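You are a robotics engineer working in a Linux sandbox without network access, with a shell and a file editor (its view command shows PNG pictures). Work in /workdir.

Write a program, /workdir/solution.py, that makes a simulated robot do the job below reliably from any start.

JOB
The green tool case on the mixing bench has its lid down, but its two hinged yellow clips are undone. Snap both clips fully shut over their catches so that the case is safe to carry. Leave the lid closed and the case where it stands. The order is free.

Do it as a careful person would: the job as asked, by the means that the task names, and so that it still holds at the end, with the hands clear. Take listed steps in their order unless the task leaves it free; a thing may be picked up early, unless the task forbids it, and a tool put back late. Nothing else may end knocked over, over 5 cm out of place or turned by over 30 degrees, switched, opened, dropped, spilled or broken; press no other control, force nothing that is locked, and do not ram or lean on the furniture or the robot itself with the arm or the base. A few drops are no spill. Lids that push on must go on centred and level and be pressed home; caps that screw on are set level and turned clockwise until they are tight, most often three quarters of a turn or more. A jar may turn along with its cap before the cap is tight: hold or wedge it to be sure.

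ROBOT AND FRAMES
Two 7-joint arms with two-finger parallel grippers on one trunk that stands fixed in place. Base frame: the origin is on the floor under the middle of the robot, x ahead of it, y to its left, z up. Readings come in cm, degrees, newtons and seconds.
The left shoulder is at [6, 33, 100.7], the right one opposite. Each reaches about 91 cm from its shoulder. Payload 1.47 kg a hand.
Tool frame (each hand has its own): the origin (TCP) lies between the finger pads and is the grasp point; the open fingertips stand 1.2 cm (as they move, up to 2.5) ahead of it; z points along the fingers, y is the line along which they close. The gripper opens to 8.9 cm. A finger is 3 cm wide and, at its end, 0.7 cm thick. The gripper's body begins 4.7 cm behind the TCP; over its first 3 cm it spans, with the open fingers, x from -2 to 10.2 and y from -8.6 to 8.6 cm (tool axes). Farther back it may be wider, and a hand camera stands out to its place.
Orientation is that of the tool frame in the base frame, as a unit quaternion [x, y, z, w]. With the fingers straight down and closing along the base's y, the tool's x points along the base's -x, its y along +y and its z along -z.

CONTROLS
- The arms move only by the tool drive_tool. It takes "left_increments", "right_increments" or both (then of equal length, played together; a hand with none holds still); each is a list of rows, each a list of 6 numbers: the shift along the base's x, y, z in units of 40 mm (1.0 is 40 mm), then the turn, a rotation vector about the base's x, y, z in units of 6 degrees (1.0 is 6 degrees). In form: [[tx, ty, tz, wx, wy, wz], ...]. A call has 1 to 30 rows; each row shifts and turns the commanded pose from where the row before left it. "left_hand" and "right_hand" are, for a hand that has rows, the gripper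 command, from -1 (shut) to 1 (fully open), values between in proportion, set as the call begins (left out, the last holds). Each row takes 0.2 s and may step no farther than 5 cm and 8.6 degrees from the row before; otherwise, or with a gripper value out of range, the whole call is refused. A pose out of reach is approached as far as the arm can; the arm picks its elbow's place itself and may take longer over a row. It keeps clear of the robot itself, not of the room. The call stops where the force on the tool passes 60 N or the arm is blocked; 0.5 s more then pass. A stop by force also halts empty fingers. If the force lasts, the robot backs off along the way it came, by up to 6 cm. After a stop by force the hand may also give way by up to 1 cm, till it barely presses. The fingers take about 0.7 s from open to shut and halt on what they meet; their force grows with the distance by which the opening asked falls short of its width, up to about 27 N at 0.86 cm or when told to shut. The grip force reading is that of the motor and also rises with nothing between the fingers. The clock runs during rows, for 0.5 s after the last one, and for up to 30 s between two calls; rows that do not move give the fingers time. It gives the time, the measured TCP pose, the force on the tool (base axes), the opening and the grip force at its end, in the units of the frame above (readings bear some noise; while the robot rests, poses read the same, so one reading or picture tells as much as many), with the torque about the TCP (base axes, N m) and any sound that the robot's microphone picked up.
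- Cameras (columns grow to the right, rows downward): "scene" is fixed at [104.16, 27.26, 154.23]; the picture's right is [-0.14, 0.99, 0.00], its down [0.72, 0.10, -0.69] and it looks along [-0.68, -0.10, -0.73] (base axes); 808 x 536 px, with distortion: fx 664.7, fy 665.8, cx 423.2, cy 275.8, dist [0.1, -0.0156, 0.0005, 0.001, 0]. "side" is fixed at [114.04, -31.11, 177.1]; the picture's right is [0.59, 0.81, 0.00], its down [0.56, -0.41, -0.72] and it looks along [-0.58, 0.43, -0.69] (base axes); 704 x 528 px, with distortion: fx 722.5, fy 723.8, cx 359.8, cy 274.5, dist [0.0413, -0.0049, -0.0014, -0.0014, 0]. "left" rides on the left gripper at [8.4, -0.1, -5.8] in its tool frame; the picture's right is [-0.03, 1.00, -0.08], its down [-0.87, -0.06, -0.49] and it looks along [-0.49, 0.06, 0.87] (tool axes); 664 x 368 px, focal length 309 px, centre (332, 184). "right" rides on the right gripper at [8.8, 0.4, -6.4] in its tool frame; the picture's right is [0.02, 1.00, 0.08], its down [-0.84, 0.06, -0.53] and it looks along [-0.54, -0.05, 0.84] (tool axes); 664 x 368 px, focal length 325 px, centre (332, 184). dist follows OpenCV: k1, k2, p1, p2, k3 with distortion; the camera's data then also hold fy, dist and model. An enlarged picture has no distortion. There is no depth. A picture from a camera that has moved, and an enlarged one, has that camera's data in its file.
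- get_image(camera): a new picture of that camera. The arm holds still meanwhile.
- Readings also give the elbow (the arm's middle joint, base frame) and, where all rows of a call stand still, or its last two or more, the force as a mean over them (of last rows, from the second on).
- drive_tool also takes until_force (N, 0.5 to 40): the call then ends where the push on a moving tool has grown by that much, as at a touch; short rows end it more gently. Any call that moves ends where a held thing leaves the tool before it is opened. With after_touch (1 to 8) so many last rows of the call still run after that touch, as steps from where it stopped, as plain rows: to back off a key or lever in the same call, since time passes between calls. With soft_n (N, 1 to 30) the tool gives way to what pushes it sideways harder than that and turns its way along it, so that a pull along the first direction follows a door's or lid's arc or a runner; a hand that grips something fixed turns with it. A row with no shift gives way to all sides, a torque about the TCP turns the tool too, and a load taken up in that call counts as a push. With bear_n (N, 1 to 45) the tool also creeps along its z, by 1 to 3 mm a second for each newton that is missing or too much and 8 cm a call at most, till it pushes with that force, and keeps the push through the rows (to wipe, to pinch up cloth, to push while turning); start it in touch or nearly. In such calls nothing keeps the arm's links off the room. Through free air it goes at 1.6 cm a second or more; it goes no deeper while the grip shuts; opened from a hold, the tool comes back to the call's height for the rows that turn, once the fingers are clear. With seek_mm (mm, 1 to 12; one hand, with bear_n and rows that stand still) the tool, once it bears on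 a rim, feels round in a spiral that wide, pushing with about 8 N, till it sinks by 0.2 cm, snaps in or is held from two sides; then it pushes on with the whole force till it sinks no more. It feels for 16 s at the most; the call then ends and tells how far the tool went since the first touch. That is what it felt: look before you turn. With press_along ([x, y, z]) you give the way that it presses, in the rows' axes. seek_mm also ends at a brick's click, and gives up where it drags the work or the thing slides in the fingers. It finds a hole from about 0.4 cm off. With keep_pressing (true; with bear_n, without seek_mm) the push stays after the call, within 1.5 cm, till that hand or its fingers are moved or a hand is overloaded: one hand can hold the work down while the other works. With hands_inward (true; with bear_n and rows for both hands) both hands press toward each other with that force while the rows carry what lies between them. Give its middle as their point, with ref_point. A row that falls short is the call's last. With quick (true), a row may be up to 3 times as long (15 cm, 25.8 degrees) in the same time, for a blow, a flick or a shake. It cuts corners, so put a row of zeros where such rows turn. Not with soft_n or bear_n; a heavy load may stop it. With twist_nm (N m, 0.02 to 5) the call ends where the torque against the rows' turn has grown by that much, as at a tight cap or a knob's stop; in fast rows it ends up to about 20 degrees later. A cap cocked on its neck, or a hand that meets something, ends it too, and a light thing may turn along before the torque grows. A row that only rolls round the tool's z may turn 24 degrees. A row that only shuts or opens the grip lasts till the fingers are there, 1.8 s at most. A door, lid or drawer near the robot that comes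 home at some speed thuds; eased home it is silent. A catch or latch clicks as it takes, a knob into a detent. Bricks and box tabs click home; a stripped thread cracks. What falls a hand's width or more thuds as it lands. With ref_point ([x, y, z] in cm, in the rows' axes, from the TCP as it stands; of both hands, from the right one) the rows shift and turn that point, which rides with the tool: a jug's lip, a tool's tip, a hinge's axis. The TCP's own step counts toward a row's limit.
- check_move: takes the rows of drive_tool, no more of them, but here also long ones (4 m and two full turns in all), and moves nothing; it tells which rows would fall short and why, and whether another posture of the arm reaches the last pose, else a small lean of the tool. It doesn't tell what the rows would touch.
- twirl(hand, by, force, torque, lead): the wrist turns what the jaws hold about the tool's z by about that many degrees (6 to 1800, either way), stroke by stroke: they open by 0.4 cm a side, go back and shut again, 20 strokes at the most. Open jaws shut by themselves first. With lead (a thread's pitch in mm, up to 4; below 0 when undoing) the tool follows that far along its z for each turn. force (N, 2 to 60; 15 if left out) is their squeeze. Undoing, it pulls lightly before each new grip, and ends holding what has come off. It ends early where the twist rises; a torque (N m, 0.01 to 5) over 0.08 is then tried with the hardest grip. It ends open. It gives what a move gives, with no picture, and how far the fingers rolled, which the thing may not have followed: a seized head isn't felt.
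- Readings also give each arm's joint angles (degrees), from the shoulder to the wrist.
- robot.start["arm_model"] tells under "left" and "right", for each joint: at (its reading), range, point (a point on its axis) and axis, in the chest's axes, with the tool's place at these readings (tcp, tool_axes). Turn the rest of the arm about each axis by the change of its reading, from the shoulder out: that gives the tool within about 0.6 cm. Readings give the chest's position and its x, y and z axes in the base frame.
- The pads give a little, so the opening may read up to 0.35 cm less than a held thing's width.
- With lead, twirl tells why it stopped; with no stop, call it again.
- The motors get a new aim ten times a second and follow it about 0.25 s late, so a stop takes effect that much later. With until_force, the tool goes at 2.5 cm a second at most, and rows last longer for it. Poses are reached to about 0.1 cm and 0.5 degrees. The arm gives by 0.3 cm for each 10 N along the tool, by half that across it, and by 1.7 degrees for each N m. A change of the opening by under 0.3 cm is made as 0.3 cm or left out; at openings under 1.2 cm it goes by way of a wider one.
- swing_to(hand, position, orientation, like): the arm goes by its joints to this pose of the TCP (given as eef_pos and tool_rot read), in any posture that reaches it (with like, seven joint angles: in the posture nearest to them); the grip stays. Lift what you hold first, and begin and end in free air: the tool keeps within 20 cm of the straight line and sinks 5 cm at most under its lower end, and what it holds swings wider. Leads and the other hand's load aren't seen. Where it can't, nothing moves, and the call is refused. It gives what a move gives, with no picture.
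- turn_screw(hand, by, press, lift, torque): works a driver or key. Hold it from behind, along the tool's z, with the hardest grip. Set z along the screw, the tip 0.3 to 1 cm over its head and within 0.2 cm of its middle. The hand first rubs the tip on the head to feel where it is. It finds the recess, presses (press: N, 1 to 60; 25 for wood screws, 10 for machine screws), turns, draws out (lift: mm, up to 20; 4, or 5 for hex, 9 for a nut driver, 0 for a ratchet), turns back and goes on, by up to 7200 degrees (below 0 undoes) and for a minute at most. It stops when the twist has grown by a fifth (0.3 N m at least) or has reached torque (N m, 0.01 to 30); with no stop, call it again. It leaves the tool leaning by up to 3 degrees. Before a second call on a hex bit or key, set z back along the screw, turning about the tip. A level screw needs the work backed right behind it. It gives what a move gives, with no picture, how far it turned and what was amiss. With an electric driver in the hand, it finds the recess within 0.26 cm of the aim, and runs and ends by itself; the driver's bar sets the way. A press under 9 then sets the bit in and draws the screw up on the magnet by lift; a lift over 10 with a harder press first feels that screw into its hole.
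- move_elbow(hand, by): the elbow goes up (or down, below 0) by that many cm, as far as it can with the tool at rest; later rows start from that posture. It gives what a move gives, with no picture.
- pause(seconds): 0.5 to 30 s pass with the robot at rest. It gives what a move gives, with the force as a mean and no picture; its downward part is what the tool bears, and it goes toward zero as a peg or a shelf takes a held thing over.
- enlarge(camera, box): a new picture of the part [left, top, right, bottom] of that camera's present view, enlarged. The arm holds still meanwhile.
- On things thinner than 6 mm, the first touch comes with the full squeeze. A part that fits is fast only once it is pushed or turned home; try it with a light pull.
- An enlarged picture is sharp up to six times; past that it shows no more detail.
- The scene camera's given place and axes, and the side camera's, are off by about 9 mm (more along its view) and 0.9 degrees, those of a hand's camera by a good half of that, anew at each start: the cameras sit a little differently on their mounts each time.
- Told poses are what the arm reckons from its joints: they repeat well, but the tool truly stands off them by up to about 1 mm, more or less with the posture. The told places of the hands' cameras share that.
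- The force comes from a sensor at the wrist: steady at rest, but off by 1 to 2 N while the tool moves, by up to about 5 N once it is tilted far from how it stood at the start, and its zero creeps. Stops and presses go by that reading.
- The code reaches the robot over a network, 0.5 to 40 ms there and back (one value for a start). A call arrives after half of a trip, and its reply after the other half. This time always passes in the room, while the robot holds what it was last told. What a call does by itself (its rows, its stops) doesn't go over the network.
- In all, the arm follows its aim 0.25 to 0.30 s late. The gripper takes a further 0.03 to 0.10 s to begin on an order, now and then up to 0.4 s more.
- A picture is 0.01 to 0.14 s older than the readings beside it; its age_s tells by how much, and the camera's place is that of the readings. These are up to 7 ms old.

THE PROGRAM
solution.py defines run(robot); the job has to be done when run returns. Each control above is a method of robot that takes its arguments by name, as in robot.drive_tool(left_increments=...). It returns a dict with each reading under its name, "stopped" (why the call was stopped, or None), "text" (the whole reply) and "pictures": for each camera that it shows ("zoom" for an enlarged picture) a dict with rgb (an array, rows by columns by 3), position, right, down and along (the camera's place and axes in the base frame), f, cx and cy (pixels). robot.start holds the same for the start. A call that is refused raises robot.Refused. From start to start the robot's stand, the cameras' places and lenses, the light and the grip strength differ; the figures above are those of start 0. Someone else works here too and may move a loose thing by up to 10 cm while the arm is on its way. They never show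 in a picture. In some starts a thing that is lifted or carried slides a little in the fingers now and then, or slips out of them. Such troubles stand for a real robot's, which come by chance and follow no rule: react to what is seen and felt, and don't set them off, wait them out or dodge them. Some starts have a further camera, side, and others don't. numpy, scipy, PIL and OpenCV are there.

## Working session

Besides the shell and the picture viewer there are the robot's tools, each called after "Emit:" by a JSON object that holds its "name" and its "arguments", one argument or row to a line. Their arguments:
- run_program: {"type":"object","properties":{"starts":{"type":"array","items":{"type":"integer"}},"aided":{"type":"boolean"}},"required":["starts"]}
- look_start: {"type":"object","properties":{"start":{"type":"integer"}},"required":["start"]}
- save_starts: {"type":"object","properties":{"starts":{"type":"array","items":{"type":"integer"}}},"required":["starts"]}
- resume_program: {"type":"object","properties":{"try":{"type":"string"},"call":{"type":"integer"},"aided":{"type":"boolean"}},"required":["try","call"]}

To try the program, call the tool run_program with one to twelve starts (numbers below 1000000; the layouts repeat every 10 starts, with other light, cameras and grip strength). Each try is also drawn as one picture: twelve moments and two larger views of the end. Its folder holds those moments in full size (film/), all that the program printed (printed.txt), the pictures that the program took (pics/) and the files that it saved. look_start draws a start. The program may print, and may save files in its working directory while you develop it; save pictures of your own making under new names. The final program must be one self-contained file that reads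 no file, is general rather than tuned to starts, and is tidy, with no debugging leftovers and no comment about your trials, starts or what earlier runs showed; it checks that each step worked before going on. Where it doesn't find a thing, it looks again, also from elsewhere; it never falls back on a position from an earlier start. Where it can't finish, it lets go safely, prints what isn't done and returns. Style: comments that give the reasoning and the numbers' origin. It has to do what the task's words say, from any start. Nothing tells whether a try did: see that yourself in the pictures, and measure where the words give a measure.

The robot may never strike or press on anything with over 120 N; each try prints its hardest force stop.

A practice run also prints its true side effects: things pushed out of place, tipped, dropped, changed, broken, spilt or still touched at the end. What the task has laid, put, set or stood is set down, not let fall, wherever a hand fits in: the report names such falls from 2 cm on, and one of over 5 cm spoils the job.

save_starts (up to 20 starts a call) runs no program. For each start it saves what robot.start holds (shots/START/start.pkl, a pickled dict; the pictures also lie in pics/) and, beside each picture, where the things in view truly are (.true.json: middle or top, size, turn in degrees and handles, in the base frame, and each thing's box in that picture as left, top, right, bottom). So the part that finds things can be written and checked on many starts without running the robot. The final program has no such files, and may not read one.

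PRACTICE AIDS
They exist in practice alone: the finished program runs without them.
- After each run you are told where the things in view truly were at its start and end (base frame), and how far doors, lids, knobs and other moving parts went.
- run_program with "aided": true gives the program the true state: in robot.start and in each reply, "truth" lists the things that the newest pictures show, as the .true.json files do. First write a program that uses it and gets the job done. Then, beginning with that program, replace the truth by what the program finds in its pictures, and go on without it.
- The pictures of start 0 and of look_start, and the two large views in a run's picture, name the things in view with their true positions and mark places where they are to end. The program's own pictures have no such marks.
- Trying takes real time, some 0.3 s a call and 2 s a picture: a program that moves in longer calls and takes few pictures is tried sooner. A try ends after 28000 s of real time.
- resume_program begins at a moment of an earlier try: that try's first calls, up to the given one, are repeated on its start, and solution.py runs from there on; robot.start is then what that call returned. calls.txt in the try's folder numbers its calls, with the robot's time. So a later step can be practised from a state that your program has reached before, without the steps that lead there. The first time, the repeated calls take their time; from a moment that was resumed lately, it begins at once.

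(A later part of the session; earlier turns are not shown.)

Emit:
{"name": "run_program", "arguments": {
  "starts": [5413,5414,5416,5418,77129,77135,77142,77150]
}}

```text
start 5413: the program ran to its end; ended at 209 s after 118 calls; force stops 0; side effects: none; picture: runs/038_start5413/film.png
truly, at the start (base frame, cm): tiler's case left latch middle [59.7, -2.3, 90.9], turned to 80.0 degrees (shut 0.0, open 80.0); tiler's case right latch middle [59.8, -22.7, 90.9], turned to 80.0 degrees (shut 0.0, open 80.0); mixing scale tare button middle [61.7, 12.3, 87.7], slid to -0.0 (shut 0.0, open 0.2); mixing scale middle [70.2, 17.9, 86.7], turned -89.0 degrees
truly, at the end (base frame, cm): tiler's case left latch middle [61.5, -2.3, 92.4], turned to 0.0 degrees (shut 0.0, open 80.0); tiler's case right latch middle [61.5, -22.7, 92.4], turned to 0.0 degrees (shut 0.0, open 80.0); tiler's case lid middle [73.9, -12.4, 95.2], turned to -0.0 degrees (shut 0.0, open 105.0); mixing scale middle [70.2, 17.9, 86.7], turned -89.0 degrees; orange sponge middle [96.7, -37.1, 87.8]; tiler's case middle [74.1, -12.4, 89.2], turned -90.0 degrees; paint pot middle [101.4, -18.8, 91.3], turned 26.0 degrees; plaster pot middle [102.8, 17.6, 90.3], turned 37.0 degrees; primer pot middle [97.9, -5.0, 90.8], turned -7.0 degrees
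truly, parts that move: tiler's case left latch turns from 0 (shut) to 80 (open) degrees: 80 at the start, -0 to 80 on the way, 0 at the end; tiler's case right latch turns from 0 (shut) to 80 (open) degrees: 80 at the start, -0 to 80 on the way, 0 at the end; mixing scale tare button slides from 0 (shut) to 2 (open) mm: -0 at the start, -0 to -0 on the way, -0 at the end; tiler's case lid turns from 0 (shut) to 105 (open) degrees: -0 at the start, -0 to -0 on the way, -0 at the end
The left clip is shut.
The right clip is shut.

start 5414: the program ran to its end; ended at 209 s after 121 calls; force stops 0; side effects: none; picture: runs/038_start5414/film.png
truly, at the start (base frame, cm): tiler's case left latch middle [51.3, 4.7, 91.7], turned to 80.0 degrees (shut 0.0, open 80.0); tiler's case right latch middle [58.1, -14.5, 91.7], turned to 80.0 degrees (shut 0.0, open 80.0); mixing scale tare button middle [45.8, 32.6, 88.5], slid to -0.0 (shut 0.0, open 0.2); mixing scale middle [53.5, 39.4, 87.5], turned -81.0 degrees; tiler's case lid middle [68.0, -0.2, 96.1], turned to -0.0 degrees (shut 0.0, open 105.0); tiler's case middle [68.2, -0.1, 90.0], turned -71.0 degrees
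truly, at the end (base frame, cm): tiler's case left latch middle [52.8, 5.3, 93.2], turned to 0.0 degrees (shut 0.0, open 80.0); tiler's case right latch middle [59.7, -13.9, 93.2], turned to 0.0 degrees (shut 0.0, open 80.0); primer pot middle [86.3, 17.7, 91.6], turned -51.0 degrees; orange sponge middle [97.5, -20.0, 88.6]; mixing scale middle [53.5, 39.4, 87.5], turned -81.0 degrees; tiler's case lid middle [67.9, -0.2, 96.1], turned to -0.0 degrees (shut 0.0, open 105.0); paint pot middle [96.9, -8.7, 92.1], turned 45.0 degrees; kettle lid middle [94.6, -64.0, 98.1], turned to -0.0 degrees (shut 0.0, open 82.0); mixing scale tare button middle [45.8, 32.6, 88.5], slid to -0.0 (shut 0.0, open 0.2); kettle plug middle [111.2, -51.8, 98.6], turned -85.0 degrees; tiler's case middle [68.1, -0.1, 90.0], turned -70.0 degrees
truly, parts that move: tiler's case left latch turns from 0 (shut) to 80 (open) degrees: 80 at the start, -0 to 80 on the way, 0 at the end; tiler's case right latch turns from 0 (shut) to 80 (open) degrees: 80 at the start, 0 to 80 on the way, 0 at the end; mixing scale tare button slides from 0 (shut) to 2 (open) mm: -0 at the start, -0 to -0 on the way, -0 at the end; tiler's case lid turns from 0 (shut) to 105 (open) degrees: -0 at the start, -0 to -0 on the way, -0 at the end; kettle lid turns from 0 (shut) to 82 (open) degrees: -0 at the start, -0 to -0 on the way, -0 at the end
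The left clip is shut.
The right clip is shut.

start 5416: the program ran to its end; ended at 204 s after 122 calls; force stops 0; side effects: none; picture: runs/038_start5416/film.png
truly, at the start (base frame, cm): tiler's case left latch middle [55.3, -7.1, 90.8], turned to 80.0 degrees (shut 0.0, open 80.0); tiler's case right latch middle [57.4, -27.4, 90.8], turned to 80.0 degrees (shut 0.0, open 80.0); mixing scale tare button middle [57.2, 25.0, 87.5], slid to -0.0 (shut 0.0, open 0.2); tiler's case lid middle [70.4, -15.8, 95.1], turned to -0.0 degrees (shut 0.0, open 105.0); mixing scale middle [66.1, 19.8, 86.5], turned -153.0 degrees; tiler's case middle [70.6, -15.8, 89.0], turned -84.0 degrees
truly, at the end (base frame, cm): tiler's case left latch middle [57.0, -6.9, 92.2], turned to 0.0 degrees (shut 0.0, open 80.0); tiler's case right latch middle [59.1, -27.2, 92.2], turned to 0.0 degrees (shut 0.0, open 80.0); tiler's case lid middle [70.4, -15.8, 95.1], turned to -0.0 degrees (shut 0.0, open 105.0); orange sponge middle [91.9, -38.2, 87.7]; paint pot middle [93.8, -20.2, 91.2], turned -36.0 degrees; tiler's case middle [70.6, -15.8, 89.0], turned -84.0 degrees; primer pot middle [92.3, -6.0, 90.7], turned -42.0 degrees; plaster pot middle [98.9, 11.2, 90.2], turned 33.0 degrees
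truly, parts that move: tiler's case left latch turns from 0 (shut) to 80 (open) degrees: 80 at the start, -0 to 80 on the way, 0 at the end; tiler's case right latch turns from 0 (shut) to 80 (open) degrees: 80 at the start, -0 to 80 on the way, 0 at the end; mixing scale tare button slides from 0 (shut) to 2 (open) mm: -0 at the start, -0 to -0 on the way, -0 at the end; tiler's case lid turns from 0 (shut) to 105 (open) degrees: -0 at the start, -0 to -0 on the way, -0 at the end
The left clip is shut.
The right clip is shut.

start 5418: the program ran to its end; ended at 191 s after 109 calls; force stops 0; side effects: none; picture: runs/038_start5418/film.png
truly, at the start (base frame, cm): tiler's case left latch middle [48.8, 1.1, 91.1], turned to 80.0 degrees (shut 0.0, open 80.0); tiler's case right latch middle [53.8, -18.7, 91.1], turned to 80.0 degrees (shut 0.0, open 80.0); tiler's case lid middle [65.1, -5.4, 95.4], turned to -0.0 degrees (shut 0.0, open 105.0); mixing scale tare button middle [47.7, 32.6, 87.9], slid to -0.0 (shut 0.0, open 0.2); tiler's case middle [65.3, -5.3, 89.3], turned -76.0 degrees; mixing scale middle [57.5, 35.7, 86.8], turned -105.0 degrees
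truly, at the end (base frame, cm): tiler's case left latch middle [50.3, 1.4, 92.5], turned to 0.0 degrees (shut 0.0, open 80.0); tiler's case right latch middle [55.3, -18.3, 92.5], turned to 0.0 degrees (shut 0.0, open 80.0); orange sponge middle [92.4, -25.9, 88.0]; mixing scale middle [57.5, 35.7, 86.8], turned -105.0 degrees; tiler's case lid middle [64.8, -5.4, 95.4], turned to -0.0 degrees (shut 0.0, open 105.0); paint pot middle [92.8, -9.6, 91.5], turned -41.0 degrees; primer pot middle [91.6, 6.9, 91.0], turned 15.0 degrees; mixing scale tare button middle [47.7, 32.6, 87.9], slid to -0.0 (shut 0.0, open 0.2); tiler's case middle [65.0, -5.3, 89.3], turned -76.0 degrees; kettle plug middle [103.7, -58.7, 97.9], turned -89.0 degrees; kettle lid middle [86.3, -69.6, 97.4], turned to -0.0 degrees (shut 0.0, open 82.0)
truly, parts that move: tiler's case left latch turns from 0 (shut) to 80 (open) degrees: 80 at the start, -0 to 80 on the way, 0 at the end; tiler's case right latch turns from 0 (shut) to 80 (open) degrees: 80 at the start, -0 to 80 on the way, 0 at the end; tiler's case lid turns from 0 (shut) to 105 (open) degrees: -0 at the start, -0 to -0 on the way, -0 at the end; mixing scale tare button slides from 0 (shut) to 2 (open) mm: -0 at the start, -0 to -0 on the way, -0 at the end; kettle lid turns from 0 (shut) to 82 (open) degrees: -0 at the start, -0 to -0 on the way, -0 at the end
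The left clip is shut.
The right clip is shut.

start 77129: the program ran to its end; ended at 226 s after 144 calls; force stops 0; side effects: none; picture: runs/038_start77129/film.png
truly, at the start (base frame, cm): tiler's case left latch middle [42.5, -28.0, 90.3], turned to 80.0 degrees (shut 0.0, open 80.0); tiler's case right latch middle [33.0, -46.1, 90.3], turned to 80.0 degrees (shut 0.0, open 80.0); tiler's case lid middle [50.3, -43.7, 94.6], turned to -0.0 degrees (shut 0.0, open 105.0); tiler's case middle [50.4, -43.8, 88.6], turned -118.0 degrees; paint pot middle [62.9, -66.4, 90.7], turned -80.0 degrees; orange sponge middle [57.2, -77.1, 87.2]; primer pot middle [75.0, -51.7, 90.2], turned -29.0 degrees; mixing scale tare button middle [60.0, -19.4, 87.1], slid to -0.0 (shut 0.0, open 0.2)
truly, at the end (base frame, cm): tiler's case left latch middle [43.8, -28.8, 91.8], turned to 0.0 degrees (shut 0.0, open 80.0); tiler's case right latch middle [34.3, -46.8, 91.8], turned to 0.0 degrees (shut 0.0, open 80.0); plaster pot middle [87.1, -29.5, 89.7], turned -90.0 degrees; primer pot middle [75.0, -51.7, 90.2], turned -29.0 degrees; mixing scale middle [69.3, -15.2, 86.1], turned -98.0 degrees; mixing scale tare button middle [60.0, -19.4, 87.1], slid to -0.0 (shut 0.0, open 0.2); tiler's case lid middle [50.0, -43.6, 94.6], turned to -0.0 degrees (shut 0.0, open 105.0); paddle mixer plug middle [110.9, -29.5, 105.2], turned -130.0 degrees; tiler's case middle [50.2, -43.7, 88.6], turned -118.0 degrees; paddle mixer cord middle [109.1, -22.6, 90.7]; paint pot middle [62.9, -66.4, 90.7], turned -80.0 degrees
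truly, parts that move: tiler's case left latch turns from 0 (shut) to 80 (open) degrees: 80 at the start, -0 to 80 on the way, 0 at the end; tiler's case right latch turns from 0 (shut) to 80 (open) degrees: 80 at the start, -0 to 80 on the way, 0 at the end; tiler's case lid turns from 0 (shut) to 105 (open) degrees: -0 at the start, -0 to -0 on the way, -0 at the end; mixing scale tare button slides from 0 (shut) to 2 (open) mm: -0 at the start, -0 to -0 on the way, -0 at the end
The left clip is shut.
The right clip is shut.

start 77135: the program ran to its end; ended at 196 s after 118 calls; force stops 0; side effects: none; picture: runs/038_start77135/film.png
truly, at the start (base frame, cm): tiler's case left latch middle [62.8, 9.7, 90.6], turned to 80.0 degrees (shut 0.0, open 80.0); tiler's case right latch middle [74.8, -6.8, 90.6], turned to 80.0 degrees (shut 0.0, open 80.0); mixing scale tare button middle [42.2, 34.8, 87.4], slid to -0.0 (shut 0.0, open 0.2); mixing scale middle [52.0, 37.8, 86.4], turned -105.0 degrees
truly, at the end (base frame, cm): tiler's case left latch middle [64.0, 10.6, 92.1], turned to 0.0 degrees (shut 0.0, open 80.0); tiler's case right latch middle [76.1, -5.8, 92.1], turned to 0.0 degrees (shut 0.0, open 80.0); primer pot middle [88.5, 41.0, 90.5], turned 14.0 degrees; plaster pot middle [74.5, 47.6, 90.0], turned 74.0 degrees; tiler's case lid middle [80.1, 9.8, 94.9], turned to -0.0 degrees (shut 0.0, open 105.0); paint pot middle [100.1, 27.0, 91.0], turned 58.0 degrees; tiler's case middle [80.2, 9.9, 88.9], turned -54.0 degrees; mixing scale middle [52.0, 37.8, 86.4], turned -105.0 degrees; paddle mixer plug middle [73.0, 73.3, 105.5], turned -49.0 degrees; mixing scale tare button middle [42.2, 34.8, 87.4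], slid to -0.0 (shut 0.0, open 0.2)
truly, parts that move: tiler's case left latch turns from 0 (shut) to 80 (open) degrees: 80 at the start, -0 to 80 on the way, 0 at the end; tiler's case right latch turns from 0 (shut) to 80 (open) degrees: 80 at the start, -0 to 80 on the way, 0 at the end; mixing scale tare button slides from 0 (shut) to 2 (open) mm: -0 at the start, -0 to -0 on the way, -0 at the end; tiler's case lid turns from 0 (shut) to 105 (open) degrees: -0 at the start, -0 to -0 on the way, -0 at the end
The left clip is shut.
The right clip is shut.

start 77142: the program ran to its end; ended at 235 s after 124 calls; force stops 0; side effects: none; picture: runs/038_start77142/film.png
truly, at the start (base frame, cm): tiler's case left latch middle [32.5, -43.2, 90.2], turned to 80.0 degrees (shut 0.0, open 80.0); tiler's case right latch middle [18.4, -58.0, 90.2], turned to 80.0 degrees (shut 0.0, open 80.0); tiler's case lid middle [35.7, -60.3, 94.6], turned to -0.0 degrees (shut 0.0, open 105.0); tiler's case middle [35.9, -60.5, 88.5], turned -134.0 degrees; mixing scale tare button middle [48.1, -36.0, 87.0], slid to -0.0 (shut 0.0, open 0.2); paint pot middle [46.6, -78.3, 90.6], turned -46.0 degrees; primer pot middle [58.9, -70.1, 90.1], turned -50.0 degrees; mixing scale middle [57.6, -32.2, 86.0], turned -100.0 degrees; plaster pot middle [74.6, -54.6, 89.6], turned -64.0 degrees
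truly, at the end (base frame, cm): tiler's case left latch middle [33.6, -44.4, 91.7], turned to 0.0 degrees (shut 0.0, open 80.0); tiler's case right latch middle [19.6, -59.2, 91.7], turned to 0.0 degrees (shut 0.0, open 80.0); paddle mixer head middle [104.0, -33.5, 123.2], turned to 60.0 degrees (shut 0.0, open 60.0); paddle mixer plug middle [100.3, -54.7, 105.1], turned -142.0 degrees; plaster pot middle [74.6, -54.6, 89.6], turned -64.0 degrees; mixing scale middle [57.6, -32.2, 86.0], turned -100.0 degrees; paddle mixer cord middle [99.9, -47.5, 90.6]; mixing scale tare button middle [48.1, -36.0, 87.0], slid to -0.0 (shut 0.0, open 0.2); black gauging cup middle [107.2, 14.1, 91.6], turned -52.0 degrees
truly, parts that move: tiler's case left latch turns from 0 (shut) to 80 (open) degrees: 80 at the start, -0 to 80 on the way, 0 at the end; tiler's case right latch turns from 0 (shut) to 80 (open) degrees: 80 at the start, -0 to 80 on the way, 0 at the end; tiler's case lid turns from 0 (shut) to 105 (open) degrees: -0 at the start, -0 to -0 on the way, -0 at the end; mixing scale tare button slides from 0 (shut) to 2 (open) mm: -0 at the start, -0 to -0 on the way, -0 at the end; paddle mixer head turns from 0 (shut) to 60 (open) degrees: 60 at the start, 60 to 60 on the way, 60 at the end
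The right clip: the arms can't take it between them.
The right clip: the arms can't take it between them.
The left clip is shut.
The right clip is shut.

start 77150: the program ran to its end; ended at 203 s after 118 calls; force stops 0; side effects: none; picture: runs/038_start77150/film.png
truly, at the start (base frame, cm): tiler's case left latch middle [55.6, 23.4, 91.1], turned to 80.0 degrees (shut 0.0, open 80.0); tiler's case right latch middle [75.3, 18.0, 91.1], turned to 80.0 degrees (shut 0.0, open 80.0); mixing scale tare button middle [41.3, 54.1, 87.9], slid to -0.0 (shut 0.0, open 0.2); tiler's case lid middle [69.2, 34.4, 95.5], turned to -0.0 degrees (shut 0.0, open 105.0); mixing scale middle [40.0, 64.2, 86.9], turned -25.0 degrees; tiler's case middle [69.3, 34.6, 89.4], turned -15.0 degrees
truly, at the end (base frame, cm): tiler's case left latch middle [56.1, 24.8, 92.6], turned to 0.0 degrees (shut 0.0, open 80.0); tiler's case right latch middle [75.8, 19.5, 92.6], turned to 0.0 degrees (shut 0.0, open 80.0); tiler's case lid middle [69.2, 34.1, 95.5], turned to -0.0 degrees (shut 0.0, open 105.0); tiler's case middle [69.3, 34.3, 89.4], turned -15.0 degrees; paint pot middle [87.0, 53.5, 91.5], turned 30.0 degrees; orange sponge middle [98.0, 40.6, 88.0]; primer pot middle [72.7, 61.2, 91.0], turned 14.0 degrees; mug middle [92.3, -13.1, 80.8], turned -42.0 degrees
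truly, parts that move: tiler's case left latch turns from 0 (shut) to 80 (open) degrees: 80 at the start, -0 to 80 on the way, 0 at the end; tiler's case right latch turns from 0 (shut) to 80 (open) degrees: 80 at the start, -0 to 80 on the way, 0 at the end; mixing scale tare button slides from 0 (shut) to 2 (open) mm: -0 at the start, -0 to -0 on the way, -0 at the end; tiler's case lid turns from 0 (shut) to 105 (open) degrees: -0 at the start, -0 to -0 on the way, -0 at the end
The left clip is shut.
The right clip is shut.
```

```bash
cd /workdir && cmp solution.py dev/final_v2.py && echo same; grep -n -i "truth\|pickle\|open(\|debug\|layout\|trial\|\.json\|LOG" solution.py; grep -n "^import\|^from" solution.py; wc -l solution.py; grep -il "leant\|lean" runs/03[678]_*/printed.txt runs/03[678]_*/calls.txt; head -3 runs/037_start319/calls.txt | cut -c1-200
```

```text
same
120:        # Steps in log colour depend on neither exposure nor colour cast; the offset keeps
124:        r, g, b = np.log(rgb + 10).transpose(2, 0, 1)
14:from collections import namedtuple
15:from contextlib import suppress
16:from itertools import product
18:import cv2
19:import numpy as np
20:from scipy.spatial.transform import Rotation
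868 solution.py
1 3.4 s drive_tool
2 6.8 s swing_to
3 10.3 s drive_tool
```

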